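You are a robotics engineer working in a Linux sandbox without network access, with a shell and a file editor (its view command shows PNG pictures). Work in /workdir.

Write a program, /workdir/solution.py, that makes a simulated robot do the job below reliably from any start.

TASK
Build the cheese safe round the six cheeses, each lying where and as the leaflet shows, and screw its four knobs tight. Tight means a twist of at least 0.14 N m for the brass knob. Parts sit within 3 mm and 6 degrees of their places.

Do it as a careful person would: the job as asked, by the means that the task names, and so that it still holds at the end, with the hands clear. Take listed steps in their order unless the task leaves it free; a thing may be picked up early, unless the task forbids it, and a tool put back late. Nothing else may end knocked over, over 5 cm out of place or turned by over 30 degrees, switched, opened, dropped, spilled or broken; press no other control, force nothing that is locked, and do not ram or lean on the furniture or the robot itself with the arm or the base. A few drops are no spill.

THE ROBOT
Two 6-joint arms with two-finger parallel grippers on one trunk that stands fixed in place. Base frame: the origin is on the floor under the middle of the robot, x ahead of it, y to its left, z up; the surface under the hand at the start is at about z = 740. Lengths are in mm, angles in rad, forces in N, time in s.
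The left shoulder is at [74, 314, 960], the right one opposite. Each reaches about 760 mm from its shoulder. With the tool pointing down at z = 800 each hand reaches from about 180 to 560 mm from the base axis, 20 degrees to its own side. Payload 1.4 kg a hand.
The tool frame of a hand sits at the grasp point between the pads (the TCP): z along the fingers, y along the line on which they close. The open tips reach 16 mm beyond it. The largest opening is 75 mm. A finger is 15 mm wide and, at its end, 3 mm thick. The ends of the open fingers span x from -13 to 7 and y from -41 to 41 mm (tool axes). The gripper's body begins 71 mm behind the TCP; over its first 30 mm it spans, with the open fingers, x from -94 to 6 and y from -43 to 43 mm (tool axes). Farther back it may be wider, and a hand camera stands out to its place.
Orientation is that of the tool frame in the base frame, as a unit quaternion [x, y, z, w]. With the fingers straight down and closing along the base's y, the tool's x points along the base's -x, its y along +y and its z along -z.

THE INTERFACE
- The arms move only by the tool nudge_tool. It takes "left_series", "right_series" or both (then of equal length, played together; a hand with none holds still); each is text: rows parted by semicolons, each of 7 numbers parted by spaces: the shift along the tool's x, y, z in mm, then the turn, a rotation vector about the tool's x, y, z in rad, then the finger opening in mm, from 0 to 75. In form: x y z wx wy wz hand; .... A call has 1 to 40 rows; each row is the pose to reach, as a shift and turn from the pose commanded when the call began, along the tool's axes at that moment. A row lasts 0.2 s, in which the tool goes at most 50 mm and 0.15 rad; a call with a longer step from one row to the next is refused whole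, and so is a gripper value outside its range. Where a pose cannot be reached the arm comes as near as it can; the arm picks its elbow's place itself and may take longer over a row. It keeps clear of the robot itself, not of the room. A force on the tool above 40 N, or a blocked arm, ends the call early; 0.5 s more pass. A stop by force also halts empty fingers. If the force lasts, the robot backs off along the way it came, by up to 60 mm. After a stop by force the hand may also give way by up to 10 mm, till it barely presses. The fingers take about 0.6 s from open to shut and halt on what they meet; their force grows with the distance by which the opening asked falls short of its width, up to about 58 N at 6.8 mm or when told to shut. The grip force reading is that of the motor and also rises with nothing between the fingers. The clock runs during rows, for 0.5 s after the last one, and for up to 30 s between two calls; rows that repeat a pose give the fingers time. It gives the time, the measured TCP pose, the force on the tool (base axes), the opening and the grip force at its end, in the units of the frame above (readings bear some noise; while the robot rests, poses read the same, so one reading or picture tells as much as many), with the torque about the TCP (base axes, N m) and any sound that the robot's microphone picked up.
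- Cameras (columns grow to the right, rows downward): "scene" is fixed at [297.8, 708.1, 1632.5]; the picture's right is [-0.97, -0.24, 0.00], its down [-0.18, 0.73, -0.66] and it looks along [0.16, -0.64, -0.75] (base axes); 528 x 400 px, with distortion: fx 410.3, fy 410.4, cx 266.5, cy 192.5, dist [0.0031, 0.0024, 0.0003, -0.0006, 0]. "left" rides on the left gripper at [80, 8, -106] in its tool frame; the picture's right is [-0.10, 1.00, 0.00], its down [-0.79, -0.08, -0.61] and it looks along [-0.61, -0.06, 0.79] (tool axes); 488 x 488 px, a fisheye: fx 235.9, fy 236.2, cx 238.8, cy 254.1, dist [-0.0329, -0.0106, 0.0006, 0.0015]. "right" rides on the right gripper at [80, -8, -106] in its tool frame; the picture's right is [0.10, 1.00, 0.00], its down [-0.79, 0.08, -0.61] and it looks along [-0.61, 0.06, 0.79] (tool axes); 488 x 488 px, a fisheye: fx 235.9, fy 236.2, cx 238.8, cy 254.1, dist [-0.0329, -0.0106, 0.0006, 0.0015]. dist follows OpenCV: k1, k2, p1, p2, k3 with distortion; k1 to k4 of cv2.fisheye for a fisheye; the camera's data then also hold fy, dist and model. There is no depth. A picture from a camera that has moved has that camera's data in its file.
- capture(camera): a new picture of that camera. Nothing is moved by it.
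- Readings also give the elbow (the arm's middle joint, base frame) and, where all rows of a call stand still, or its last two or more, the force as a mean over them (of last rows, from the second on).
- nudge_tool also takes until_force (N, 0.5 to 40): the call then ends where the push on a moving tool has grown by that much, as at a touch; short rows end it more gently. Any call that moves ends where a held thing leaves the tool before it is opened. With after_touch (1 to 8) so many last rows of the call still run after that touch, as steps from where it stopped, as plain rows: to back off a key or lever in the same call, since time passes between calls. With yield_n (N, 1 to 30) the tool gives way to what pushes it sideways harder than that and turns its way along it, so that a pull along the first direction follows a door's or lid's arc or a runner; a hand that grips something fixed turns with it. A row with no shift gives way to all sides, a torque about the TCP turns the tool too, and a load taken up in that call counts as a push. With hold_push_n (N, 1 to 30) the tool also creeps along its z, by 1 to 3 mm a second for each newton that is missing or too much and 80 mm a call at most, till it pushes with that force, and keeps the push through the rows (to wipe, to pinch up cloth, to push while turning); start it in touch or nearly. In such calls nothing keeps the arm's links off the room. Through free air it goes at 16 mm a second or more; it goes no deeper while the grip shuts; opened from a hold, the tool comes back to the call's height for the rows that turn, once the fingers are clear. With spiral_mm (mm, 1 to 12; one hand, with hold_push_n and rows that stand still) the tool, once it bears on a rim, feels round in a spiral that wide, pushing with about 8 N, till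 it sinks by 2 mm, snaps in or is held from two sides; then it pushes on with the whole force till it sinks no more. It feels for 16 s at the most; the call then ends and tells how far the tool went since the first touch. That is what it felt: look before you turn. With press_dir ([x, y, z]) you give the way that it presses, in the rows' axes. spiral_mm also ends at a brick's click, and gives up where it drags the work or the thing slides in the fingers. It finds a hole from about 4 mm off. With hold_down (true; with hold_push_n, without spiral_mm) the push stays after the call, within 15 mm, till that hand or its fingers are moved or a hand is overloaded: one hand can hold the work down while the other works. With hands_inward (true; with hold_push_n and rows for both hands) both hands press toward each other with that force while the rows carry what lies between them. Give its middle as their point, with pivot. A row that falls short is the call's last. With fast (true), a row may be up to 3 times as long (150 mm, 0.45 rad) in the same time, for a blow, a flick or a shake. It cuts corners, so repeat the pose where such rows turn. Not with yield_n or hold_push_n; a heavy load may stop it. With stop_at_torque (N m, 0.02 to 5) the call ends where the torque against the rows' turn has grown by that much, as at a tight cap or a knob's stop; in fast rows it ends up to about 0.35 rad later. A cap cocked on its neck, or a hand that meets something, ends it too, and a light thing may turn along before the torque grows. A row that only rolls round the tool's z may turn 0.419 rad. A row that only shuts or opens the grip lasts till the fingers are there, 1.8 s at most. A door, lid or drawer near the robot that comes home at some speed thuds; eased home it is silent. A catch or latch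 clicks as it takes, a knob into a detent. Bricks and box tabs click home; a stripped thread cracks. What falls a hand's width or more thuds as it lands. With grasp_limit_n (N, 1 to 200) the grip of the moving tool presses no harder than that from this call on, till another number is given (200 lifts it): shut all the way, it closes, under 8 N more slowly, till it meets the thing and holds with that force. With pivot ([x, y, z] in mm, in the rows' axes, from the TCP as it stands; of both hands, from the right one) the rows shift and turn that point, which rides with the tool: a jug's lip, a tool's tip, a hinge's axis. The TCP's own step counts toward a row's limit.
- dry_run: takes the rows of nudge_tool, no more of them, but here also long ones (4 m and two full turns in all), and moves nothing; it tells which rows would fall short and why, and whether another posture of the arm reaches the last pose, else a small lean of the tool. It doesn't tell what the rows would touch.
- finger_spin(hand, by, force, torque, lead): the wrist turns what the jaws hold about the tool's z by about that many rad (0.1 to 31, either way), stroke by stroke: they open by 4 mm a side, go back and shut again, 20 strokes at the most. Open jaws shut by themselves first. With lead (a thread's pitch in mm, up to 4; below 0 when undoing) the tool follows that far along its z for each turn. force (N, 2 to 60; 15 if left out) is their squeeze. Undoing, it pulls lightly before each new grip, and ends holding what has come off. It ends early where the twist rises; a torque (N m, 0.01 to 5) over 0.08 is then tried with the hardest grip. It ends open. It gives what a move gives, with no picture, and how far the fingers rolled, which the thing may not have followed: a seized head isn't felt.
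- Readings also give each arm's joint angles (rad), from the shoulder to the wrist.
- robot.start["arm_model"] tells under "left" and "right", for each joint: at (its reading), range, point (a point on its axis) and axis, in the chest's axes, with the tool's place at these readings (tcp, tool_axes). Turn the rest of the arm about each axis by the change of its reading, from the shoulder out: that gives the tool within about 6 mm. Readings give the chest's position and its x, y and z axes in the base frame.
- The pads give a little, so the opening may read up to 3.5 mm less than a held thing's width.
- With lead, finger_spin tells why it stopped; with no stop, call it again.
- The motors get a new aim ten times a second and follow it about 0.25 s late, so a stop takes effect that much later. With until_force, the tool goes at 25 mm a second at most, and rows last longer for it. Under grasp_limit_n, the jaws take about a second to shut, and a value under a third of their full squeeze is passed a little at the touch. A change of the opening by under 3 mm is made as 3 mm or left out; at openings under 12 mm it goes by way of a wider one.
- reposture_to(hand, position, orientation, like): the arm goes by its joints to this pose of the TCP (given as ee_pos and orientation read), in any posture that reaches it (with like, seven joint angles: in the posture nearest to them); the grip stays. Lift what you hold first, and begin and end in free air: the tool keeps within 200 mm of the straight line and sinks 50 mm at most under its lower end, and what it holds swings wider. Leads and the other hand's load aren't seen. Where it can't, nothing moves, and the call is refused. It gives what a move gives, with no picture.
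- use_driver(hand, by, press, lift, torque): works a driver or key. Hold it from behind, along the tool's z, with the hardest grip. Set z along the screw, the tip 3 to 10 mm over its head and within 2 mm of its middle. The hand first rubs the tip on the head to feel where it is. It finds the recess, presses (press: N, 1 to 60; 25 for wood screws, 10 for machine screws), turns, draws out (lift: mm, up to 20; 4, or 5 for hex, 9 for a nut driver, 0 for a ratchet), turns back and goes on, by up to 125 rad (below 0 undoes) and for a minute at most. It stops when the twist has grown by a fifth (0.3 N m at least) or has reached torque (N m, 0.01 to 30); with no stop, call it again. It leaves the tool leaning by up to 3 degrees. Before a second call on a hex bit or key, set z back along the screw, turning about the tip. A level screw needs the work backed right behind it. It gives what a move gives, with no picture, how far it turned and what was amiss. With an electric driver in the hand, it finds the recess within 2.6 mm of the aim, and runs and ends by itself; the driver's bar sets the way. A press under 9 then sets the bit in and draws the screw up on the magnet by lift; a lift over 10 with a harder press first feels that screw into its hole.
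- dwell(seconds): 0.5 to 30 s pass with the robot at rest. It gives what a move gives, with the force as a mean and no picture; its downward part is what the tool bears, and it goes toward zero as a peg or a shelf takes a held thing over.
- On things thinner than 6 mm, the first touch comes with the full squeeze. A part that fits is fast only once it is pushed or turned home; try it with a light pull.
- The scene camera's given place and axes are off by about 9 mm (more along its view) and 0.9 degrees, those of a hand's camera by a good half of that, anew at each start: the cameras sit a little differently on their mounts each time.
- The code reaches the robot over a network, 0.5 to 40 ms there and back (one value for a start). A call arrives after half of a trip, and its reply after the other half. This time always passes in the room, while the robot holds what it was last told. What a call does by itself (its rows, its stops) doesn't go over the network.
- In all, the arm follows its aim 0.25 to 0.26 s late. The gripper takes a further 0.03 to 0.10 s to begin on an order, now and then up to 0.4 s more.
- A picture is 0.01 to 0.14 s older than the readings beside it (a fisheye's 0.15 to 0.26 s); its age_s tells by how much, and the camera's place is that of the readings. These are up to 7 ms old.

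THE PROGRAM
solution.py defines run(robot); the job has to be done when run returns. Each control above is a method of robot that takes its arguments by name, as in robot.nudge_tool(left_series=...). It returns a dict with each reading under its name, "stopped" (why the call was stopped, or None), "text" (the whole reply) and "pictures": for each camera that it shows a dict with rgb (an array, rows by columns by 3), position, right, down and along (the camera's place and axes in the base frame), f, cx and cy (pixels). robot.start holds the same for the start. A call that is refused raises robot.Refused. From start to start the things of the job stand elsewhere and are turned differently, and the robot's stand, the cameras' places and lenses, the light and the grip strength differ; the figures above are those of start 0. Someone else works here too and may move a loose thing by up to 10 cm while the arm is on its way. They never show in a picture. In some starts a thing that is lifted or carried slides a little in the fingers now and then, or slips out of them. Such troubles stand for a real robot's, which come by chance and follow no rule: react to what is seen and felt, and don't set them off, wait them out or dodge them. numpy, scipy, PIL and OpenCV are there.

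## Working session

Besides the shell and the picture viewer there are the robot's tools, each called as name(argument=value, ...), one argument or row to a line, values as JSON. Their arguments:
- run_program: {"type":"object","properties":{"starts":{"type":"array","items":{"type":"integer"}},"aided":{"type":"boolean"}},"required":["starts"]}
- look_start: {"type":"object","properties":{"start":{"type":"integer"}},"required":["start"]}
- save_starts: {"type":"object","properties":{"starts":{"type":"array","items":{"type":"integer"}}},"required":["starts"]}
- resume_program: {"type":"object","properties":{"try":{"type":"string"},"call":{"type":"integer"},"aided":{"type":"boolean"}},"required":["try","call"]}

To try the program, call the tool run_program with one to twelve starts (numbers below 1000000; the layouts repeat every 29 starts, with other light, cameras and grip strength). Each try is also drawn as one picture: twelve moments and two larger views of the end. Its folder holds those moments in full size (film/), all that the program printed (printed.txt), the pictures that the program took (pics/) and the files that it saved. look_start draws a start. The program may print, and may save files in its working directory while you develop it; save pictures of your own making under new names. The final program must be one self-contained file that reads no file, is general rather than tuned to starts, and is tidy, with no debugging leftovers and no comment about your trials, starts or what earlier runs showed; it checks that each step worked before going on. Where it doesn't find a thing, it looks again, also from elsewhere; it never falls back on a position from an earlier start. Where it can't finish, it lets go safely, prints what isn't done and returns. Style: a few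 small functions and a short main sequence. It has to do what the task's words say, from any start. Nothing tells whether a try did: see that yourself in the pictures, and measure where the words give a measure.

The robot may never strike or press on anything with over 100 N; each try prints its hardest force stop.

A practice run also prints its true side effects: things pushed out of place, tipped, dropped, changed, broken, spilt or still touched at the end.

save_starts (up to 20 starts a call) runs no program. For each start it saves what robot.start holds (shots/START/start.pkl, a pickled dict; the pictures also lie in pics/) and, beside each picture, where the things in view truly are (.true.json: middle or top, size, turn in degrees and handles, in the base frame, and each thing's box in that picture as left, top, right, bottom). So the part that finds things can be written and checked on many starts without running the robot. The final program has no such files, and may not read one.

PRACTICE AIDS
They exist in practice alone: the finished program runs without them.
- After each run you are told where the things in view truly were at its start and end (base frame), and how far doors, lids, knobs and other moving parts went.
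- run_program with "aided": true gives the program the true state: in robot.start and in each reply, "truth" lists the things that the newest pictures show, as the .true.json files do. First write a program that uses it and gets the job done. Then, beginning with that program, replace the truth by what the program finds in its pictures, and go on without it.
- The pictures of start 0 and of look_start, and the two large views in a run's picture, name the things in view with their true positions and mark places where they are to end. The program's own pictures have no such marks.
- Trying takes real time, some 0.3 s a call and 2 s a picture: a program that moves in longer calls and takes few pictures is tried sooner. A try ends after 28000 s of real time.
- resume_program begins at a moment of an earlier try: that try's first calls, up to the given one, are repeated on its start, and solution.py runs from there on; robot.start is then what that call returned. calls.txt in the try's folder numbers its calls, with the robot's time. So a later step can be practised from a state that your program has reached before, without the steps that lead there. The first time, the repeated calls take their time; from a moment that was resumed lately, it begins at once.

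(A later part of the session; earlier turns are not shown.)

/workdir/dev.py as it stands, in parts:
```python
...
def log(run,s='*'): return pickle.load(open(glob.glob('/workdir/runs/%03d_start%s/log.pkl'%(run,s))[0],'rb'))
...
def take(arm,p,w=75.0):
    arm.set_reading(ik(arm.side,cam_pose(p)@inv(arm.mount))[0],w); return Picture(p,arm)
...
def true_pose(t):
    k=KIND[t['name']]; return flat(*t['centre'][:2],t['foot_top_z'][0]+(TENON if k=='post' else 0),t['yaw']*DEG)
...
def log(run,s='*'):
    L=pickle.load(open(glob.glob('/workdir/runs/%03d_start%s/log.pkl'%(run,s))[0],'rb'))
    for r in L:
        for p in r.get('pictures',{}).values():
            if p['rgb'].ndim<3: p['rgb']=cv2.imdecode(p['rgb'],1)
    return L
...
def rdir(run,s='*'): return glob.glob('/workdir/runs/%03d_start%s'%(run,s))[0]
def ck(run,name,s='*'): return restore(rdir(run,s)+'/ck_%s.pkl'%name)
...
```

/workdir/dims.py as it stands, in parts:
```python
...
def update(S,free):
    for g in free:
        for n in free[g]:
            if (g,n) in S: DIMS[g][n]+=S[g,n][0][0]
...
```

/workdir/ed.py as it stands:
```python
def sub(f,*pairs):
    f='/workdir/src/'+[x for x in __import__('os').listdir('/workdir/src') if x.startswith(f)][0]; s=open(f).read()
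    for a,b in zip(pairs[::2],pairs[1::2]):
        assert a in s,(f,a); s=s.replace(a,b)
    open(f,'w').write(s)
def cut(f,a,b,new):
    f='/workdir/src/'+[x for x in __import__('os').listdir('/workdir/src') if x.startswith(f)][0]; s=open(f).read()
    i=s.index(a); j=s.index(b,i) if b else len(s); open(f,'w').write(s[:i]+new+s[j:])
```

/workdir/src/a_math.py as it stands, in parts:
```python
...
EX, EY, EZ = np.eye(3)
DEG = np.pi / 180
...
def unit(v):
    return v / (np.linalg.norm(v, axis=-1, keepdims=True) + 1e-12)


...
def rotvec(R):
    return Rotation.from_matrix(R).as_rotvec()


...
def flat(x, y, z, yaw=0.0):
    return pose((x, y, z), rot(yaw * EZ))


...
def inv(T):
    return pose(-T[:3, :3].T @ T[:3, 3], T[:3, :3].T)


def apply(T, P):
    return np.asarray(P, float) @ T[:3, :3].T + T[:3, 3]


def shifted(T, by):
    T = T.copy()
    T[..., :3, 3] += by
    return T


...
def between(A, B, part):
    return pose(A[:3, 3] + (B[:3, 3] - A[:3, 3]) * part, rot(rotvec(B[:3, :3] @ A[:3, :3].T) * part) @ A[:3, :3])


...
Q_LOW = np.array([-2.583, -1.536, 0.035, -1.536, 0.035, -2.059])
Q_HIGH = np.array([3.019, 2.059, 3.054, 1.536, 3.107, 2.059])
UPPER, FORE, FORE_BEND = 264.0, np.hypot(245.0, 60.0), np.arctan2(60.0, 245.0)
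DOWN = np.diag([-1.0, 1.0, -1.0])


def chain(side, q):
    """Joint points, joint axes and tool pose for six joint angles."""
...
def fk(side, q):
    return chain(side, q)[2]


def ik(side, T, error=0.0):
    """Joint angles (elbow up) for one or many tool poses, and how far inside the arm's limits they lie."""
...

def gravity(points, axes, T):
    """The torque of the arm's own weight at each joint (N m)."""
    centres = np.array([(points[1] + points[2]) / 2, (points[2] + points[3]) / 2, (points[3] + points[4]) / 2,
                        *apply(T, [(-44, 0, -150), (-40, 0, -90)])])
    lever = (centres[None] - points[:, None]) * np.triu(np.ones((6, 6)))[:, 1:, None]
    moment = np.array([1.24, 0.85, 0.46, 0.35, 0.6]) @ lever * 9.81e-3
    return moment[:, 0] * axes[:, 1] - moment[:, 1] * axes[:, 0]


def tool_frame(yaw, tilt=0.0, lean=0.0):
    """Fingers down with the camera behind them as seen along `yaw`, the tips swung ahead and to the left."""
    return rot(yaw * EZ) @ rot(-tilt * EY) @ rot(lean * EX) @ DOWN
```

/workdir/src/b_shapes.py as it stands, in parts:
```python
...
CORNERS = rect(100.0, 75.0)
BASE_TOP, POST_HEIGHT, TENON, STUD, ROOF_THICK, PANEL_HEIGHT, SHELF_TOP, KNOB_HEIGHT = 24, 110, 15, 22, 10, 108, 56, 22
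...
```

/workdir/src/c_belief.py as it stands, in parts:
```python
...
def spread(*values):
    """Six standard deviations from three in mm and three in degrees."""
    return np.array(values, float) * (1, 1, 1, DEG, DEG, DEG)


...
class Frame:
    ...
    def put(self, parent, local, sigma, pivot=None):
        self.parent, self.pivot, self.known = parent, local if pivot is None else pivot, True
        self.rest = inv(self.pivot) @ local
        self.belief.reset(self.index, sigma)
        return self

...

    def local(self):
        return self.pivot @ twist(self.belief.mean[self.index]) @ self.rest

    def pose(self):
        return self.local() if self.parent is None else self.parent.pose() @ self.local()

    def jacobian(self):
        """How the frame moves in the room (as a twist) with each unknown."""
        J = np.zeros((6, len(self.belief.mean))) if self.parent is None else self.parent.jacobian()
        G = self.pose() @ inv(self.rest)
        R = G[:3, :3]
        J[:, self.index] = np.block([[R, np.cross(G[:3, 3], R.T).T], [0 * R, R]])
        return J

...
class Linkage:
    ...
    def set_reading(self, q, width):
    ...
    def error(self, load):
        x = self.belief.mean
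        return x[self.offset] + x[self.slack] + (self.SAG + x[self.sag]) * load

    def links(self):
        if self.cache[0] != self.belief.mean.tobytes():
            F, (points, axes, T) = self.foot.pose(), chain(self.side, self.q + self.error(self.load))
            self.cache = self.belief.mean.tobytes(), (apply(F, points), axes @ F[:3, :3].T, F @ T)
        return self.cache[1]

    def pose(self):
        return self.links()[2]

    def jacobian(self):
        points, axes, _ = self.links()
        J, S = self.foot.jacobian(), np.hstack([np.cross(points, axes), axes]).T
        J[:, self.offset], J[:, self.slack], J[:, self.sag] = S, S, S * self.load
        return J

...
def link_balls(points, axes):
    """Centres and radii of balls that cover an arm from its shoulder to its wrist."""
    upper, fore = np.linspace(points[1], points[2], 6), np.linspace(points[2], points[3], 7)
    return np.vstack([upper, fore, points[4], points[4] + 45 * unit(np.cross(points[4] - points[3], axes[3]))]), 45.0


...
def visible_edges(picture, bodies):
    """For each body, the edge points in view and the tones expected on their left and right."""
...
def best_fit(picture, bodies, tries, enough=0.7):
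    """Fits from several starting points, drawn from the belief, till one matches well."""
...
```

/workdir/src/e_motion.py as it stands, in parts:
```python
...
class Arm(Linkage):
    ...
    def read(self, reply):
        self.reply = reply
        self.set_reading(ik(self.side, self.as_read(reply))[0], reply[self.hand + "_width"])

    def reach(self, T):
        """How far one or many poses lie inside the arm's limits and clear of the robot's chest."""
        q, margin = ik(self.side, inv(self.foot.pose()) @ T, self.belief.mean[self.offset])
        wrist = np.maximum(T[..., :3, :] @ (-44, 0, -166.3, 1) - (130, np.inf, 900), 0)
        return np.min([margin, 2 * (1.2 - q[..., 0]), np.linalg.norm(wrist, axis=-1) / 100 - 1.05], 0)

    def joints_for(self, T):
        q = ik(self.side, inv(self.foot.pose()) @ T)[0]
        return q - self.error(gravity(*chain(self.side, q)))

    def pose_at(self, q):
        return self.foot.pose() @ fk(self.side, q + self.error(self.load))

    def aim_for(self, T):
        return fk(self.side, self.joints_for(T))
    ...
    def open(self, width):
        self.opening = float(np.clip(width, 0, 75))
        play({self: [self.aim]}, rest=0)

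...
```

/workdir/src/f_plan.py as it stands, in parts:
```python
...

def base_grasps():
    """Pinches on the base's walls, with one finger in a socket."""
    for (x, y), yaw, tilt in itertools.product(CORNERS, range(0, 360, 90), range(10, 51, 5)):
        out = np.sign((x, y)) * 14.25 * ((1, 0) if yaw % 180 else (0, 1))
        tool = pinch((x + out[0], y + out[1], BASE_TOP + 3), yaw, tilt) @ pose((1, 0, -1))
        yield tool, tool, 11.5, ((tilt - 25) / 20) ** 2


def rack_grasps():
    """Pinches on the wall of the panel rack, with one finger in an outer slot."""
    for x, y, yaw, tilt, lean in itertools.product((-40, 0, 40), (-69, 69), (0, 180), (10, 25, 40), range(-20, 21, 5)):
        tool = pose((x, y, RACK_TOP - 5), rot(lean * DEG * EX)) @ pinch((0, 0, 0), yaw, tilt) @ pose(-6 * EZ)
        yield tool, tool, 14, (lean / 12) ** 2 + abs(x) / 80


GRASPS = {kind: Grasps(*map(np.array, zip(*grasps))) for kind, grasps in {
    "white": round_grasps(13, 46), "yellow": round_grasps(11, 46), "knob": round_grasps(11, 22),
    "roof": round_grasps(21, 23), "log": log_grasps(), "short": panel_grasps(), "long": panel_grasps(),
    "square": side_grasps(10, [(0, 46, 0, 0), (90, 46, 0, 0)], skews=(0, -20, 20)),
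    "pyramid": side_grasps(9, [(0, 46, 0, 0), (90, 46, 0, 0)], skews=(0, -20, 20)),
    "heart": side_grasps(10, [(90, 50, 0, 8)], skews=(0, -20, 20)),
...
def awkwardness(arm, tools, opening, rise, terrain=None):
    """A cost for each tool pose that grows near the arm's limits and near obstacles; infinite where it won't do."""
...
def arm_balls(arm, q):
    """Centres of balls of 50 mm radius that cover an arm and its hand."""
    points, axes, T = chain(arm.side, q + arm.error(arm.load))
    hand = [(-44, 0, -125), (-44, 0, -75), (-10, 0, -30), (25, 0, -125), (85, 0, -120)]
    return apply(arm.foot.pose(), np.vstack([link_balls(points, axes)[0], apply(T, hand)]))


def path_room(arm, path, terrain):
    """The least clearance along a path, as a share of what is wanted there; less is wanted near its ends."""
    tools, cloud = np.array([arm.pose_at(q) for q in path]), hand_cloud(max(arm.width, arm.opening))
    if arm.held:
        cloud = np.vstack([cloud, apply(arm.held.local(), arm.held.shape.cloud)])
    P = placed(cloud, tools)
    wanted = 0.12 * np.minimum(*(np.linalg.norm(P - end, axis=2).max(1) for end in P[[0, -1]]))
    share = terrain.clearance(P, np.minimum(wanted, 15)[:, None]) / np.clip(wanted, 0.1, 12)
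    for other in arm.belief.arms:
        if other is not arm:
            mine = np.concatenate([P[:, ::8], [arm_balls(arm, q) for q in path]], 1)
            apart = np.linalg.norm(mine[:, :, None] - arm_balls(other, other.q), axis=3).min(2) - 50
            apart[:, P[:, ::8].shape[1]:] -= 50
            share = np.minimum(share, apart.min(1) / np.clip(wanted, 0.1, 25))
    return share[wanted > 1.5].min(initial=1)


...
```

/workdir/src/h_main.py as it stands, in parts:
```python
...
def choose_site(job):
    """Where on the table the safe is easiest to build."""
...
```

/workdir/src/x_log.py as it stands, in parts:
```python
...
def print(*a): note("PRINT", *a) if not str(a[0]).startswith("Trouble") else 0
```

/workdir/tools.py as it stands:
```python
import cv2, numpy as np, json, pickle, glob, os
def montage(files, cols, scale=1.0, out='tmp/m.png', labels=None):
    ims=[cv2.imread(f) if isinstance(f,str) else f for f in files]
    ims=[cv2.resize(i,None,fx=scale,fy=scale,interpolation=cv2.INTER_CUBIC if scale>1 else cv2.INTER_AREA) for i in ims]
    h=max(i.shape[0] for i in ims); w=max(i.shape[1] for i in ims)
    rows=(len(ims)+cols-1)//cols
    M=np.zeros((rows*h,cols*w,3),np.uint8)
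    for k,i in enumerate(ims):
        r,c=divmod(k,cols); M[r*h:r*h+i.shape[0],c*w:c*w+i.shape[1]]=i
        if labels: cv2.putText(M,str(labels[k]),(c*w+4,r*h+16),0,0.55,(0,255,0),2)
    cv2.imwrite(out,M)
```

View /workdir/tmp/m.png

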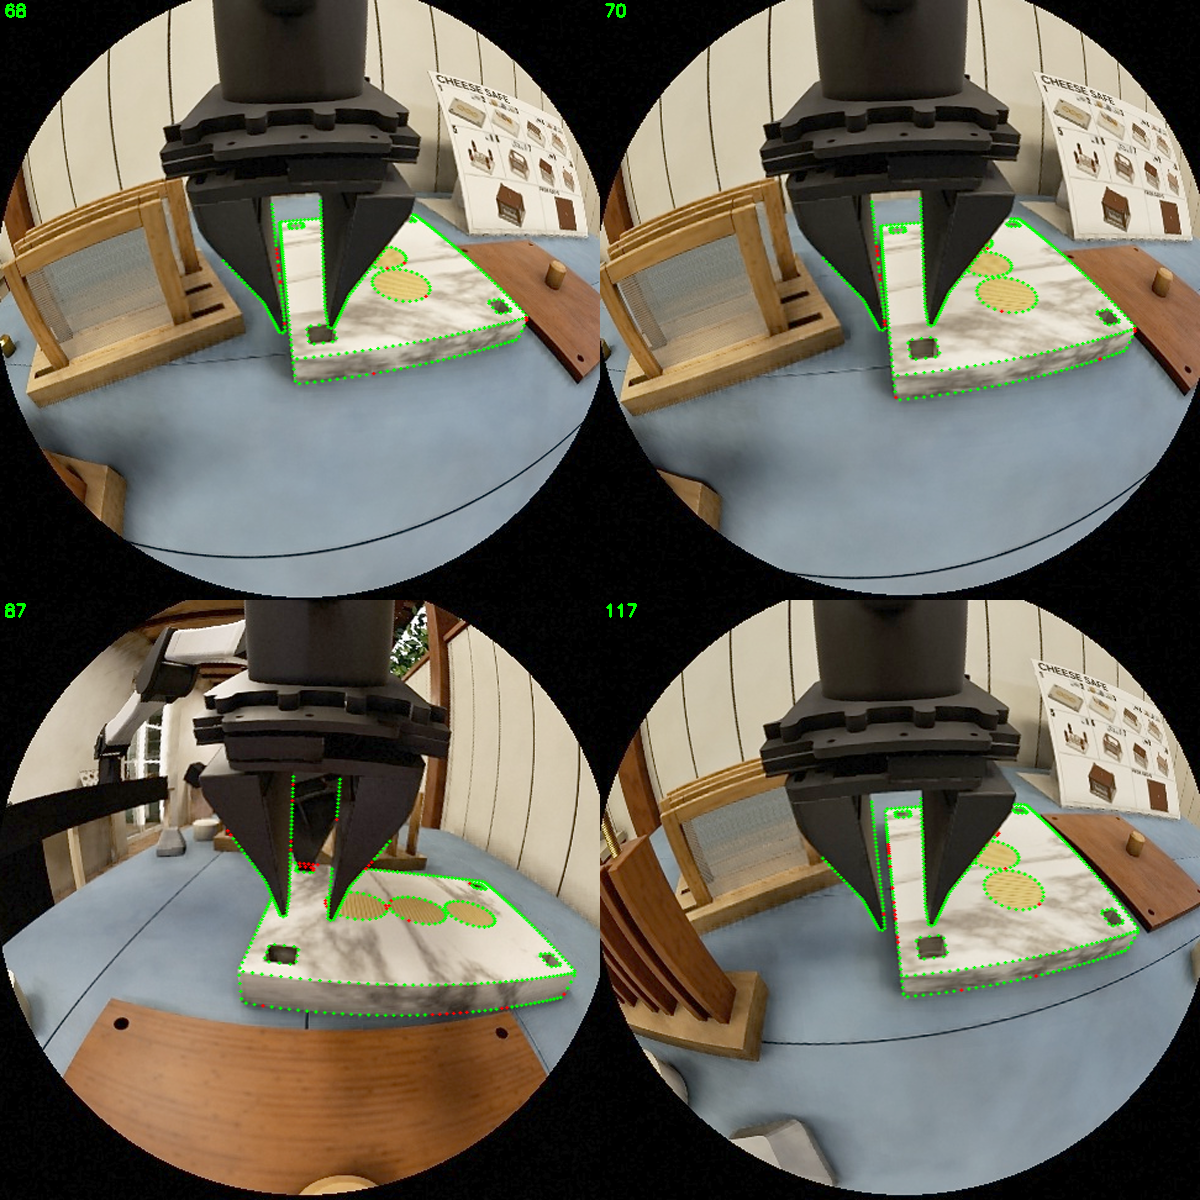

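```bash
cd /workdir && export OMP_NUM_THREADS=1 && for s in 13 0 10; do head -9 runs/033_start$s/notes.txt | grep -v offers| cut -c1-150 | head -4; done; cat > z.py <<'E'
from dev import *
for s,names in ((13,('survey','cleared','based','log')),(0,('survey','based','post')),(10,('survey','cleared')),(5,('survey','post')),(20,('survey',)),(23,('survey',))):
  for n in names:
    try: job=ck(33,n,s)
    except Exception as e: continue
    m=job.belief.mean
    for a in job.arms: print(s,n[:4],a.hand[0],'off',m[a.offset]/DEG,'sag',m[a.sag][3:]/DEG,'foot',(m[a.foot.index]/spread(1,1,1,1,1,1))[:5],'cam',m[a.camera.index]/spread(1,1,1,1,1,1))
E
python z.py 2>&1 | tail -30 | sed 's/  */ /g'
```

```text
[  27    51] [0.89 0.88 0.89 0.88 0.88 0.85]
[  27    51] [0.86 0.85 0.86 0.84 0.8  0.74]
[  27    51] [0.9  0.89 0.88 0.87 0.87 0.84]
[  27    50] [0.83 0.84 0.82 0.83 0.85 0.84]
[  27    50] [0.89 0.78 0.85 0.76 0.67 0.6 ]
[  27    50] [0.8  0.85 0.81 0.8  0.82 0.8 ]
[  27    51] [0.87 0.82 0.85 0.83 0.83 0.77]
[  27    51] [0.9  0.84 0.85 0.85 0.76 0.65]
[  27    51] [0.85 0.84 0.84 0.81 0.8  0.74]
13 surv l off [-0.43 -0.06 -1.44 9.32 -1.02 1.22] sag [ 0.07 0.33 -0. ] foot [ 25.79 4.8 -11.67 0.05 -0.06] cam [-0.89 3.56 -2.44 -0.38 0.68 0.5 ]
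13 surv r off [ 0.62 0.06 -0.1 -0.62 -0.55 2.77] sag [-0.07 0.06 -0. ] foot [-4.79 -7.11 3.79 0.13 -0.44] cam [ 1.8 -3.35 -1.15 -0.89 0.3 0.09]
13 clea l off [-0.36 -0.1 -1.35 9.16 -1.03 1.07] sag [ 0.12 0.37 -0. ] foot [ 25.49 4.98 -10.58 -0.01 -0.01] cam [-1.39 3.58 -2.51 -0.36 0.86 0.42]
13 clea r off [ 0.69 0.09 -0.62 -0. -0.55 2.85] sag [-0.14 0.06 -0. ] foot [-4.65 -8.04 0.38 0.1 -0.5 ] cam [ 1.7 -3.25 -1.28 -0.85 0.34 0.07]
13 base l off [-0.3 -0.09 -1.01 8.78 -1.03 1.07] sag [ 0.13 0.37 -0. ] foot [25.38 5.49 -8.77 -0.01 -0. ] cam [-1.41 3.58 -2.53 -0.37 0.87 0.42]
13 base r off [ 0.61 0.08 -0.69 0.1 -0.56 2.85] sag [-0.12 0.12 -0. ] foot [-4.4 -7.63 -0.26 0.08 -0.55] cam [ 1.7 -3.21 -1.29 -0.84 0.34 0.07]
0 surv l off [ 0.36 0.33 -0.45 -2.73 1.73 -1.48] sag [ 0.03 0.11 -0. ] foot [-20.46 -2.46 1.77 -0.35 -0.9 ] cam [ 2.46 -5.67 -2.77 -0.39 0.62 0.14]
0 surv r off [ 0.49 -0.04 -0.45 -6.44 0.63 -2.05] sag [-0.12 0.16 -0. ] foot [-34.74 0.02 3.72 -0.08 -0.65] cam [-2.39 2.03 4.92 -0.05 0.6 -0.25]
0 base l off [ 0.3 0.49 -0.3 -2.97 1.59 -1.6 ] sag [0.08 0.15 0. ] foot [-20.73 -2.49 2.97 -0.14 -1. ] cam [ 2.01 -5.51 -2.84 -0.34 0.78 0.05]
0 base r off [ 0.42 -0.09 -0.39 -6.6 0.58 -2.25] sag [-0.15 0.16 -0. ] foot [-34.65 -0.19 5.52 -0.03 -0.72] cam [-2.11 2.05 4.91 -0.05 0.5 -0.22]
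0 post l off [ 0.23 0.7 -0.43 -3.03 1.46 -1.65] sag [-0.07 0.1 0. ] foot [-20.83 -2.29 3.95 -0.04 -1.09] cam [ 2.2 -5.43 -2.96 -0.29 0.7 0.05]
0 post r off [ 0.46 -0.66 -0.03 -6.59 0.82 -1.96] sag [ 0.04 0.23 -0. ] foot [-33.56 -0.15 4.47 0.05 -0.7 ] cam [-2.17 1.92 5.06 -0.09 0.52 -0.25]
10 surv l off [ 0.5 -0.02 -0.32 2.82 1.14 -1.89] sag [ 0.11 0.18 -0. ] foot [ 4.59 -1.55 -1.18 -0.23 -0.5 ] cam [ -4.51 -11.62 -2.34 0.08 0.37 0. ]
10 surv r off [ 0.52 -0.18 -0.11 -1.51 -0.04 0.51] sag [ 0.12 0.25 -0. ] foot [-9.55 -4.93 4.05 0.17 -0.63] cam [-0.17 -2.23 4.81 0.56 0.81 0.04]
10 clea l off [ 0.45 0.09 -0.47 2.8 1.17 -2.03] sag [ 0.11 0.14 -0. ] foot [ 4.16 -0.6 -1.05 -0.36 -0.53] cam [ -4.79 -11.46 -2.38 0.15 0.47 -0.07]
10 clea r off [ 0.56 -0.09 -0.12 -1.53 -0.11 0.52] sag [ 0.12 0.24 -0. ] foot [-9.19 -5.15 2.65 0.14 -0.88] cam [-0.13 -1.99 4.71 0.64 0.81 0.05]
5 surv l off [ 0.01 0.08 -0.27 0.15 -1.17 1.73] sag [-0.04 0.05 -0. ] foot [-3.08 6.88 2.44 -0.27 -0.45] cam [ 0.74 1.85 0.37 -0.24 0.68 -0.16]
5 surv r off [ 0.55 0.12 -0.45 -1.73 1.96 3.16] sag [ 0.09 0.16 -0. ] foot [-12.96 -0.29 2.91 0.11 -0.67] cam [ 0.87 -2.36 3.6 -0.02 0.07 -0.29]
5 post l off [-0.02 0.02 -0.48 0.37 -1.22 1.78] sag [0.02 0.04 0. ] foot [-2.81 6.69 0.03 -0.06 -0.61] cam [ 0.72 1.93 0.12 -0.23 0.68 -0.18]
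5 post r off [ 0.43 0.02 -0.54 -1.66 1.87 3.19] sag [ 0.08 0.08 -0. ] foot [-13.37 1.16 1.16 -0.02 -0.73] cam [ 1.07 -2.21 3.28 0.01 0. -0.31]
20 surv l off [ 0.21 0.07 -0.14 2.71 -0.39 -0.08] sag [ 0.07 0.14 -0. ] foot [ 5.86 4.29 -0.73 -0.17 -0.73] cam [ 1.87 -6.45 -1.67 -0.2 0.27 0.19]
20 surv r off [ 0.59 -0.01 -0.53 2.79 1.38 -2.79] sag [ 0.07 0.19 -0. ] foot [ 4.97 1.92 -1.82 0.28 -0.61] cam [-3.98 -1.04 -1.15 0.16 0.48 -0.03]
23 surv l off [ 0.12 0.06 -0.3 1.4 1.19 -4.06] sag [0.07 0.11 0. ] foot [-1. -3.53 -2.34 -0.15 -0.84] cam [ 3.01 -2.32 0.79 -0.29 0.28 0.24]
23 surv r off [ 0.6 -0.14 -0.32 3.2 0.81 3.08] sag [-0.03 0.13 -0. ] foot [ 7.3 -3.74 -0.17 0.27 -0.3 ] cam [ -2.19 -10.1 5.05 0.03 0.41 -0.33]
```

```bash
cd /workdir && export OMP_NUM_THREADS=1 && awk '/PULL/{p=1} p' runs/033_start13/notes.txt | head -24 | cut -c1-170; cat > z.py <<'E'
from dev import *
L=log(33,13); last=None
for r in L[:220]:
    T=r.get('truth'); T=T['things'] if isinstance(T,dict) else T or []
    for t in T:
        if 'base' in t['name']:
            c=(tuple(np.round(t['centre'])),round(t['yaw']))
            if c!=last: print(r['n'],*c[0],c[1]); last=c
for r in L[70:77]+L[80:86]: print(r['n'],r.get('left_ee_pos'),r.get('left_wrist_force'),r.get('left_width'))
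E
python z.py 2>&1 | tail -30
```

```text
[  66   140] PULL 5 (np.int64(110), np.int64(12)) 3.01
[  68   146]   see left base 0.86/273 finger+ 0.78/62 finger- 0.92/62 WIDE 0.41
[  68   146]   moved [18.2  5.3  0.1  0.  -0.2  0.4]
[  70   148]   see left base 0.86/291 finger+ 0.77/62 finger- 0.91/62 
[  70   148]   moved [ 5.9  5.3 -0.1 -0.  -0.   0.4]
[  74   153]   at grasp [ 1.1  0.5 -3.2 -0.1  0.4  0.3] lag [  6.06  -1.17 -10.42]
[  76   156]   grip 0.0
[  76   156] TROUBLE the fingers missed the wall of the base
[  79   165] PULL 5 (np.int64(110), np.int64(13)) 3.25
[  81   171]   see left base 0.83/296 finger+ 0.88/62 finger- 0.92/62 
[  81   171]   moved [ 0.4 -2.5  0.1 -0.  -0.1 -0.1]
[  83   174]   at grasp [-0.1 -0.5  0.1 -0.1 -0.1  0. ] lag [ 0.61  0.24 -0.61]
[  85   176]   grip 11.4
[  87   181]   see right base 0.83/325 finger+ 0.79/65 finger- 0.78/54 WIDE 0.42
[  87   181]   moved [-26.2  -5.2   0.2   0.2   0.3  -0.4]
[  89   183]   see right base 0.84/334 finger+ 0.84/65 finger- 0.80/65 
[  89   183]   moved [-1.   0.5  0.2 -0.   0.1 -0. ]
[  91   186]   at grasp [ 0.3  0.   0.7  0.1 -0.1  0.1] lag [ 0.6  -0.36  1.41]
[  93   188]   grip 11.1
[  94   193] !! stopped in row 17 (right hand): the held thing left the tool; the commanded pose is now the measured one []
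[  94   193] TROUBLE stopped in row 17 (right hand): the held thing left the tool; the commanded pose is now the measured one
[ 100   210] PULL 5 (np.int64(109), np.int64(12)) 1.8
[ 102   216]   see left base 0.78/235 finger+ 0.84/62 finger- 0.91/62 WIDE 0.31
[ 102   216]   moved [37.6  0.8  0.3 -0.1  0.   0.1]
1 646.0 -74.0 752.0 178
94 566.0 -57.0 752.0 178
71 [566.6, 8.1, 797.0] [-4.0, 1.8, 6.8] 21.3
72 [567.3, 7.8, 796.1] [-4.0, 2.4, 9.7] 21.3
73 [566.1, 7.6, 795.5] [-2.5, 1.0, 16.0] 21.3
74 [566.4, 7.9, 795.1] [-5.8, 2.5, 15.8] 21.3
75 [566.5, 8.3, 794.4] [-5.1, 2.1, 19.0] 21.3
76 [567.1, 7.5, 794.8] [-6.0, 1.6, 18.3] 0.0
77 [568.2, 7.3, 794.9] [-5.6, 1.6, 17.3] 8.7
81 None None None
82 [567.8, 4.7, 794.3] [-0.9, 1.3, 0.8] 21.9
83 [569.1, 3.7, 793.5] [-1.3, 1.3, 0.4] 21.9
84 [569.5, 3.9, 791.1] [-1.0, 0.1, 0.7] 21.9
85 [569.3, 4.6, 791.0] [1.0, -0.3, 2.4] 11.4
86 [569.3, 4.6, 791.0] [0.9, -0.2, 2.5] 11.4
```

```bash
cd /workdir && export OMP_NUM_THREADS=1 && ls runs/033_start13/pics | sed -n '1,4p;30,33p'; cat > study2.py <<'E'
from dev import *
def pictures(run,s):
    d=rdir(run,s); L=log(run,s); files=sorted(glob.glob(d+'/pics/*.json')); files=[f for f in files if 'true' not in f]
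    caps=[r for r in L if r['call']=='capture']; files=[f for f in files if not os.path.basename(f).startswith('000')]
    assert len(files)==len(caps),(len(files),len(caps))
    last=None; it=iter(files)
    for r in L:
        if 'left_width' in r: last=r
        if r['call']=='capture':
            f=next(it); yield r,last,f
def load(f):
    p=json.load(open(f)); p['rgb']=cv2.imread(f[:-5]+'.png')[...,::-1].copy(); return p
def things(r):
    T=r.get('truth'); return T['things'] if isinstance(T,dict) else T or []
if __name__=='__main__':
    for r,last,f in pictures(33,13):
        print(f,open(f).read()[:500],things(r)[:1]); break
E
python study2.py 2>&1 | tail -12 | cut -c1-900
```

```text
000_left.json
000_left.png
000_right.json
000_right.png
033_left.png
037_right.json
037_right.png
044_right.json
/workdir/runs/033_start13/pics/004_right.json {"position": [302.1, -126.7, 1125.2], "right": [-0.2382, 0.9703, -0.0406], "down": [0.3497, 0.1247, 0.9285], "along": [0.9061, 0.2069, -0.3691], "f": 235.9, "cx": 238.8, "cy": 254.1, "fy": 236.2, "dist": [-0.0329, -0.0106, 0.0006, 0.0015], "model": "fisheye", "age_s": 0.224} [{'name': 'marble base', 'centre': [646.0, -74.0, 752.0], 'size': [240.0, 190.0, 24.0], 'yaw': 178.0, 'tilt': 0, 'foot_top_z': [740.0, 764.0]}]
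```

```bash
cd /workdir && export OMP_NUM_THREADS=1 && cat >> study2.py <<'E'
def measure(run,s,upto=330):
    """true camera pose for each picture, from the base's true pose"""
    out=[]; job=ck(run,'survey',s); b=job.belief; mean,cov=b.mean.copy(),b.cov.copy()
    for t in job.things[1:]: t.known=False
    for r,last,f in pictures(run,s):
        tb=[t for t in things(r) if 'base' in t['name']]
        if not tb or r['n']>upto: continue
        p=load(f); arm=job.left if 'left' in f else job.right
        b.mean,b.cov=mean.copy(),cov.copy()
        for a in job.arms: a.read(last)
        job.base.put(None,true_pose(tb[0]),np.zeros(6)+1e-4)
        pic=take(arm,p,last[arm.hand+'_width']); C=arm.camera.pose()
        if np.linalg.norm((C-job.base.pose())[:3,3])>480: continue
        F=arm.foot.pose(); arm.foot.put(None,F,spread(10,10,6,.7,.7,.7),arm.pose())
        m=best_fit(pic,[job.base],6,.75); e=visible_edges(pic,[job.base]).get(job.base,([],))[0]
        if m>.68 and len(e)>140:
            J=arm.camera.jacobian(); out.append((arm.hand,r['n'],arm.q.copy(),arm.camera.pose(),inv(arm.mount),C,tb[0]['centre']))
        arm.foot.__dict__.update(ck0[arm.hand]) if 0 else None
        job2=ck(run,'survey',s) if 0 else None
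        arm.foot.pivot=pose((60,300*arm.side,920)); arm.foot.rest=inv(arm.foot.pivot)
    return out,job
E
sed -i '/^if __name__/,+2d' study2.py; cat > z.py <<'E'
from study2 import *
D={}
for s in (13,0):
    out,job=measure(33,s,480); D[s]=out
    for h in ('left','right'):
        print(s,h)
        for o in [o for o in out if o[0]==h][::2][:14]:
            print(o[1],(o[2]/DEG).round(),o[3][:3,3].round(),'true-model',(o[3]-o[5])[:3,3].round(1),(rotvec(o[3][:3,:3]@o[5][:3,:3].T)/DEG).round(1))
pickle.dump(D,open('tmp/meas.pkl','wb'))
E
timeout 550 python z.py 2>&1 | tail -62 | sed 's/  */ /g'
```

```text
13 left
68 [ 33. 59. 53. 42. 101. 28.] [410. 29. 890.] true-model [-15.1 -6. 0.4] [ 0.3 0.6 -0.3]
81 [ 31. 63. 44. 46. 100. 27.] [425. 34. 891.] true-model [-20.2 -7.6 0.8] [ 0.4 0.7 -0.5]
104 [37. 44. 80. 36. 99. 33.] [348. 42. 902.] true-model [-0.8 0.1 -0.4] [ 0.5 0.2 -0.5]
117 [36. 44. 79. 36. 99. 32.] [355. 48. 903.] true-model [-1.9 1.1 0.4] [ 0.3 0.4 -0.6]
139 [36. 45. 78. 36. 99. 32.] [356. 47. 901.] true-model [-2.3 0.8 0.2] [ 0.3 0.4 -0.7]
161 [36. 45. 78. 37. 99. 32.] [354. 45. 903.] true-model [-2. 0.6 0.2] [ 0.3 0.4 -0.6]
183 [36. 44. 79. 36. 99. 32.] [355. 48. 903.] true-model [-2. 0.5 0. ] [ 0.4 0.4 -0.6]
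205 [35. 44. 79. 36. 99. 32.] [356. 49. 902.] true-model [-2.2 0.3 0.4] [ 0.4 0.4 -0.6]
227 [36. 45. 78. 36. 99. 32.] [357. 47. 902.] true-model [-2.1 0.6 0.3] [ 0.4 0.4 -0.6]
249 [36. 44. 79. 36. 99. 32.] [356. 47. 901.] true-model [-2.2 0.5 0.1] [ 0.4 0.4 -0.6]
283 [ 42. 15. 127. 21. 108. 61.] [220. 76. 887.] true-model [ 2.7 0.5 -0.3] [0.2 0.2 0. ]
293 [ 46. 44. 75. 39. 78. -46.] [425. 74. 907.] true-model [ 1.9 0.8 -1.5] [0.4 0.3 0.1]
306 [ 44. 44. 76. 38. 77. -47.] [432. 81. 905.] true-model [-0. -1.2 -1.9] [ 0.3 0.3 -0.2]
13 right
48 [ 36. 35. 104. 14. 78. -26.] [ 361. -140. 850.] true-model [ 4.8 -3. -2.8] [-0. -0.2 -0.2]
87 [ 12. 59. 56. 57. 62. -76.] [ 557. -280. 861.] true-model [ 5.5 -4.6 -1.1] [-0.1 -0.2 -0.1]
268 [ 18. 37. 93. 40. 68. -70.] [ 456. -263. 877.] true-model [ 3.1 -1.6 -1.6] [-0.1 -0.1 -0.8]
341 [ 14. 9. 142. 16. 106. 44.] [ 213. -196. 867.] true-model [ 3.7 -1.4 -1.6] [-0.1 0.3 -0.2]
0 left
49 [37. 53. 71. 29. 82. -8.] [405. 62. 849.] true-model [ 8.2 -0.1 -2.5] [0.5 0. 0.2]
90 [20. 58. 61. 36. 96. 16.] [454. 131. 861.] true-model [ 6.9 0.3 -0.2] [0.4 0.1 0.2]
113 [ 27. 47. 78. 41. 69. -46.] [455. 169. 871.] true-model [ 7.9 -1.4 -1.9] [ 0.5 0. -0.2]
0 right
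29 [41. 41. 91. 35. 88. 1.] [301. -77. 878.] true-model [ 7. -2.3 -0.7] [-0.4 -0.1 -0.1]
69 [ 21. 38. 96. 29. 109. 41.] [ 361. -128. 862.] true-model [ 6.3 -1.6 -0.1] [-0.1 0.2 -0.1]
98 [ 26. 59. 59. 38. 106. 29.] [450. -70. 852.] true-model [14.7 -3.8 -5.1] [-0.3 0.5 -0.2]
136 [ 20. 26. 112. 22. 88. -3.] [ 324. -215. 885.] true-model [ 8.1 -2.9 -1.7] [-0.1 0. -0. ]
159 [31. 46. 77. 35. 91. 8.] [382. -93. 883.] true-model [ 7.9 -3.2 -2.9] [-0.2 -0.2 -0.1]
```

```bash
cd /workdir && export OMP_NUM_THREADS=1 && awk '/PULL/{p=1} p' runs/033_start13/notes.txt | grep "at grasp\|grip\|PULL\|pulled" | sed -n '8,40p' | cut -c1-130 | awk 'NR<7||NR>27'; cat > z.py <<'E'
from dev import *
for s,a,b in ((13,117,123),(13,92,95),(0,101,104),(0,126,130),(5,119,123)):
    print('--',s)
    for r in log(33,s)[a:b]: print(r['n'],r.get('left_ee_pos'),r.get('left_wrist_force'),r.get('left_width'),r.get('left_grip_force'),'|',r.get('right_wrist_force'),r.get('right_width'),r.get('right_grip_force'))
E
python z.py 2>&1 | tail -30
```

```text
[  93   188]   grip 11.1
[ 100   210] PULL 5 (np.int64(109), np.int64(12)) 1.8
[ 110   225]   at grasp [ 3.4 -0.7 -2.4 -0.   0.9  0.4] lag [11.41  0.26 -6.28]
[ 112   227]   grip 0.0
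[ 115   236] PULL 5 (np.int64(109), np.int64(12)) 1.8
[ 121   246]   at grasp [ 2.7 -0.  -2.4  0.2  0.7  0.5] lag [ 9.44 -0.42 -7.4 ]
[ 200   402]   grip 0.0
[ 203   411] PULL 5 (np.int64(109), np.int64(12)) 1.8
[ 209   422]   at grasp [ 2.   1.2 -2.   0.1  0.6  0.2] lag [ 8.54 -0.44 -7.2 ]
[ 211   424]   grip 0.0
[ 214   436] PULL 5 (np.int64(109), np.int64(12)) 1.8
[ 220   446]   at grasp [ 2.5  0.1 -2.1  0.2  1.   0.4] lag [ 9.65  0.89 -5.83]
-- 13
118 [465.9, 12.2, 793.5] [-0.4, 0.2, 8.0] 21.9 0.0 | [0.2, -1.1, 0.7] 8.1 0.0
119 [465.3, 11.5, 793.0] [-1.2, 0.7, 11.5] 21.9 0.1 | [0.4, -1.0, -0.1] 8.1 0.0
120 [466.1, 12.2, 792.2] [-3.2, 1.9, 12.5] 21.9 0.1 | [0.6, -0.9, 0.7] 8.1 0.0
121 [465.6, 11.7, 791.7] [-2.9, 1.0, 15.0] 21.9 0.0 | [-0.1, -1.1, 0.2] 8.1 0.1
122 [465.6, 12.3, 791.1] [-4.1, 2.2, 17.3] 21.9 0.0 | [0.8, -1.3, 0.4] 8.1 0.1
123 [467.3, 12.5, 791.4] [-3.5, 1.4, 16.5] 0.0 46.2 | [1.2, -1.1, 0.5] 8.1 0.0
-- 13
93 [569.3, 4.6, 791.0] [-0.8, 0.6, 3.9] 11.4 59.9 | [0.4, -1.0, -0.1] 11.1 59.6
94 [454.3, 7.2, 795.3] [1.3, 0.4, 1.4] 11.4 59.5 | [-0.9, 0.4, -0.9] 0.0 42.6
95 [454.0, 7.1, 795.7] [1.0, -1.2, -0.5] 19.2 0.2 | [0.0, 0.6, 0.2] 0.0 42.6
-- 0
102 [591.2, 114.8, 768.7] [-5.3, 2.1, 9.4] 11.2 58.1 | [0.9, 1.2, -0.9] 11.2 58.2
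103 [476.9, 57.6, 773.1] [1.0, 0.0, -0.6] 11.2 58.1 | [0.8, 0.2, -0.7] 0.0 43.5
104 [476.5, 57.6, 772.9] [0.5, 0.3, 0.2] 19.3 0.1 | [0.4, 0.1, 0.7] 0.0 42.5
-- 0
127 [472.2, 48.0, 771.3] [-1.7, 0.6, 1.1] 11.3 58.4 | [-3.1, -0.7, 5.9] 11.2 58.4
128 [366.4, 3.3, 770.0] [7.9, 0.1, 0.7] 11.9 57.8 | [2.3, -0.3, 0.3] 11.2 58.7
129 [352.4, 0.9, 770.2] [8.1, -1.0, -1.8] 11.5 57.9 | [2.3, -0.5, 1.6] 11.2 57.9
130 [353.7, 1.2, 769.9] [3.9, -0.7, 0.4] 11.5 58.4 | [-0.3, 0.0, 1.0] 11.2 58.0
-- 5
120 [490.1, 71.8, 774.7] [0.3, 0.4, 2.5] 11.3 58.7 | [0.8, 0.3, 0.0] 11.3 58.1
121 [306.7, 99.9, 776.4] [6.1, 1.7, 1.7] 11.5 57.7 | [7.5, -3.1, -0.1] 12.0 57.8
122 [286.9, 102.3, 776.8] [6.0, 0.5, 2.9] 11.5 57.8 | [7.8, -3.0, 1.5] 12.0 57.8
123 [289.5, 101.9, 777.2] [0.2, 1.4, 4.3] 11.5 57.8 | [0.5, -1.6, 2.4] 12.0 57.5
```

```bash
cd /workdir && export OMP_NUM_THREADS=1 && cat > z.py <<'E'
from ed import *
cut('a_','def ik(','def gravity','''def ik(side, T, error=0.0, foot=np.zeros(3)):
    """Joint angles (elbow up) for one or many tool poses, and how far inside the arm's limits they lie."""
    x, y, z = (T[..., :3, i] for i in range(3))
    wrist = T[..., :3, 3] - 44.0 * x - 166.3 * z - (60, 300 * side, 960)
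    turn = np.arctan2(wrist[..., 1], wrist[..., 0])
    ahead, across = (np.stack([np.cos(a), np.sin(a), 0 * a], -1) for a in (turn, turn + np.pi / 2))
    swing = np.arcsin(np.clip(np.sum(across * z, -1), -1, 1))
    pitch = np.arctan2(-np.sum(ahead * z, -1), -z[..., 2])
    roll = np.arctan2(-np.sum(across * x, -1), np.sum(across * y, -1))
    out, up = np.sum(ahead * wrist, -1) - 20 + 74 * np.sin(pitch), wrist[..., 2] + 74 * np.cos(pitch)
    spare, outward = UPPER + FORE - np.hypot(out, up), (out * (ahead @ foot) + up * foot[2]) / np.hypot(out, up)
    spare = np.where(spare < FADE, (spare - outward) / np.maximum(1 - outward / FADE, 0.2), spare)
    bend = np.arccos(np.clip(((UPPER + FORE - spare) ** 2 - UPPER ** 2 - FORE ** 2) / (2 * UPPER * FORE), -1, 1))
    shoulder = np.arctan2(out, up) - np.arctan2(FORE * np.sin(bend), UPPER + FORE * np.cos(bend))
    elbow = bend + FORE_BEND
    q = np.stack([-side * turn, shoulder, elbow, pitch - shoulder - elbow + np.pi, side * swing + np.pi / 2,
                  side * roll], -1) - error
    return q, np.minimum(np.minimum(q - Q_LOW, Q_HIGH - q).min(-1), spare / 100)


''')
sub('a_','DOWN = np.diag([-1.0, 1.0, -1.0])','DOWN = np.diag([-1.0, 1.0, -1.0])\nFADE = 58.0  # this near to full stretch, a shift of the arm\'s foot along the arm begins to lose its effect')
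cut('c_','    def links(self)','    def pose(self):\n        return self.links()','''    def links_at(self, q):
        """The true joint points, joint axes and tool pose for some readings."""
        F, (points, axes, T) = self.foot.pose(), chain(self.side, q + self.error(self.load))
        span = points[3] - points[1]
        lost = unit(span) * (unit(span) @ self.foot.shift()) * max(0, 1 - (UPPER + FORE - np.linalg.norm(span)) / FADE)
        points[3:] -= lost
        return apply(F, points), axes @ F[:3, :3].T, F @ shifted(T, -lost)

    def links(self):
        if self.cache[0] != self.belief.mean.tobytes():
            self.cache = self.belief.mean.tobytes(), self.links_at(self.q)
        return self.cache[1]

''')
sub('c_','    def local(self):\n','    def shift(self):\n        return self.belief.mean[self.index][:3]\n\n    def local(self):\n')
sub('e_','inv(self.foot.pose()) @ T, self.belief.mean[self.offset])','inv(self.foot.pose()) @ T, self.belief.mean[self.offset], self.foot.shift())',
'q = ik(self.side, inv(self.foot.pose()) @ T)[0]','q = ik(self.side, inv(self.foot.pose()) @ T, 0, self.foot.shift())[0]',
'''    def pose_at(self, q):
        return self.foot.pose() @ fk(self.side, q + self.error(self.load))

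''','')
sub('f_','''    points, axes, T = chain(arm.side, q + arm.error(arm.load))
''','''    points, axes, T = arm.links_at(q)
''','return apply(arm.foot.pose(), np.vstack([link_balls(points, axes)[0], apply(T, hand)]))','return np.vstack([link_balls(points, axes)[0], apply(T, hand)])','arm.pose_at(q)','arm.links_at(q)[2]')
cut('f_','def base_grasps','def rack_grasps','''def base_grasps(depth=8):
    """Pinches on the base's walls, with the corner of one fingertip wedged in a socket."""
    for (x, y), yaw, tilt in itertools.product(CORNERS, range(0, 360, 90), range(15, 51, 5)):
        out = np.sign((x, y)) * 14.25 * ((1, 0) if yaw % 180 else (0, 1))
        corner = flat(x + out[0], y + out[1], BASE_TOP - depth, yaw * DEG) @ pose(depth * (np.tan(min(tilt, 45) * DEG) - 1) * EX)
        tool = corner @ pose(R=tool_frame(0, tilt * DEG)) @ pose((-6, 0, -16))
        yield tool, tool, 11.5, ((tilt - 35) / 12) ** 2


''')
E
python z.py; cat > z.py <<'E'
from dev import *
D=pickle.load(open('tmp/meas.pkl','rb'))
for s,h in ((13,'left'),(0,'right')):
    job=ck(33,'survey',s); arm=job.left if h=='left' else job.right
    for o in [o for o in D[s] if o[0]==h][::2]:
        arm.set_reading(o[2],20); T=arm.pose()
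        if o[1] not in range(130,260): print(s,o[1],(o[2][2]/DEG).round(),(o[3]-arm.camera.pose())[:3,3].round(1),np.abs(arm.joints_for(T)-arm.q).max().round(4))
for s in (10,23):
    job=ck(33,'failed',s); site=choose_site(job)
    grasps, terrain = GRASPS["base"], job.terrain(job.base)
    way = np.array([between(job.base.pose(), site, t) for t in np.linspace(0, 1, 6)]); tools = way[:, None] @ grasps.pick
    P=list(itertools.product(range(4), range(0, 360, 90), range(15, 51, 5)))
    for arm in job.arms:
        a=awkwardness(arm,tools,22,0); b=awkwardness(arm,tools,22,0,terrain)
        print(s,arm.hand,[(*P[g],int(np.isfinite(a[:,g]).sum()),''.join('+' if np.isfinite(v) else '.' for v in b[:,g])) for g in np.flatnonzero(np.isfinite(a[0]))])
E
python z.py 2>&1 | tail -30 | tr -d "'," 
```

```text
13 68 53.0 [ -8.4 -10.3   2.1] 0.0015
13 81 44.0 [-10.1 -13.6   3.4] 0.0015
13 104 80.0 [-0.8  0.1 -0.4] 0.0016
13 117 79.0 [-1.9  1.1  0.4] 0.0016
13 283 127.0 [ 2.7  0.5 -0.3] 0.0015
13 293 75.0 [ 1.9  0.8 -1.5] 0.0016
13 306 76.0 [-0.  -1.2 -1.9] 0.0016
0 29 91.0 [ 7.  -2.3 -0.7] 0.0007
0 69 96.0 [ 6.3 -1.6 -0.1] 0.0006
0 98 59.0 [ 5.9 -8.3 -6.6] 0.0006
site [390.    5.  740.    0.    0.   82.5] 30.68 247
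10 left [(2 270 25 6 .+++++) (2 270 30 6 .+++++) (2 270 35 6 .+++++) (2 270 40 6 .++++.) (2 270 45 5 .++++.) (2 270 50 5 .++++.)]
10 right [(3 0 25 6 ++++++) (3 0 30 6 ++++++) (3 0 35 6 ++++++) (3 0 40 6 ++...+) (3 0 45 6 ++...+) (3 0 50 6 ++...+) (3 270 20 6 +++++.) (3 270 25 6 +++++.) (3 270 30 6 +++++.) (3 270 35 6 +++++.) (3 270 40 5 +++++.) (3 270 45 5 +++++.) (3 270 50 5 +++++.)]
site [ 435.  -160.   740.     0.     0.    83.6] 52.03 272
23 left [(2 270 30 6 .+.+++) (2 270 35 6 ...+++) (2 270 40 6 ...+++) (2 270 45 6 ...+++) (2 270 50 6 ...+++)]
23 right [(0 270 45 6 ++++++) (0 270 50 6 ++++++) (2 0 40 6 ++++++) (2 0 45 6 ++++++) (2 0 50 6 ++++++) (2 270 40 6 ...+++) (2 270 45 6 ...+++) (2 270 50 6 ...+++) (3 0 15 6 ++++++) (3 0 20 6 ++++++) (3 0 25 6 ++++++) (3 0 30 6 ++++++) (3 0 35 6 ++++++) (3 0 40 6 ++++++) (3 0 45 6 +..+++) (3 0 50 6 +..+.+) (3 180 15 6 ++++++) (3 270 15 6 ++++++) (3 270 20 6 ++++++) (3 270 25 6 ++++++) (3 270 30 6 ++++++) (3 270 35 6 ++++++) (3 270 40 6 ++++++) (3 270 45 6 ++++++) (3 270 50 5 +++++.)]
```

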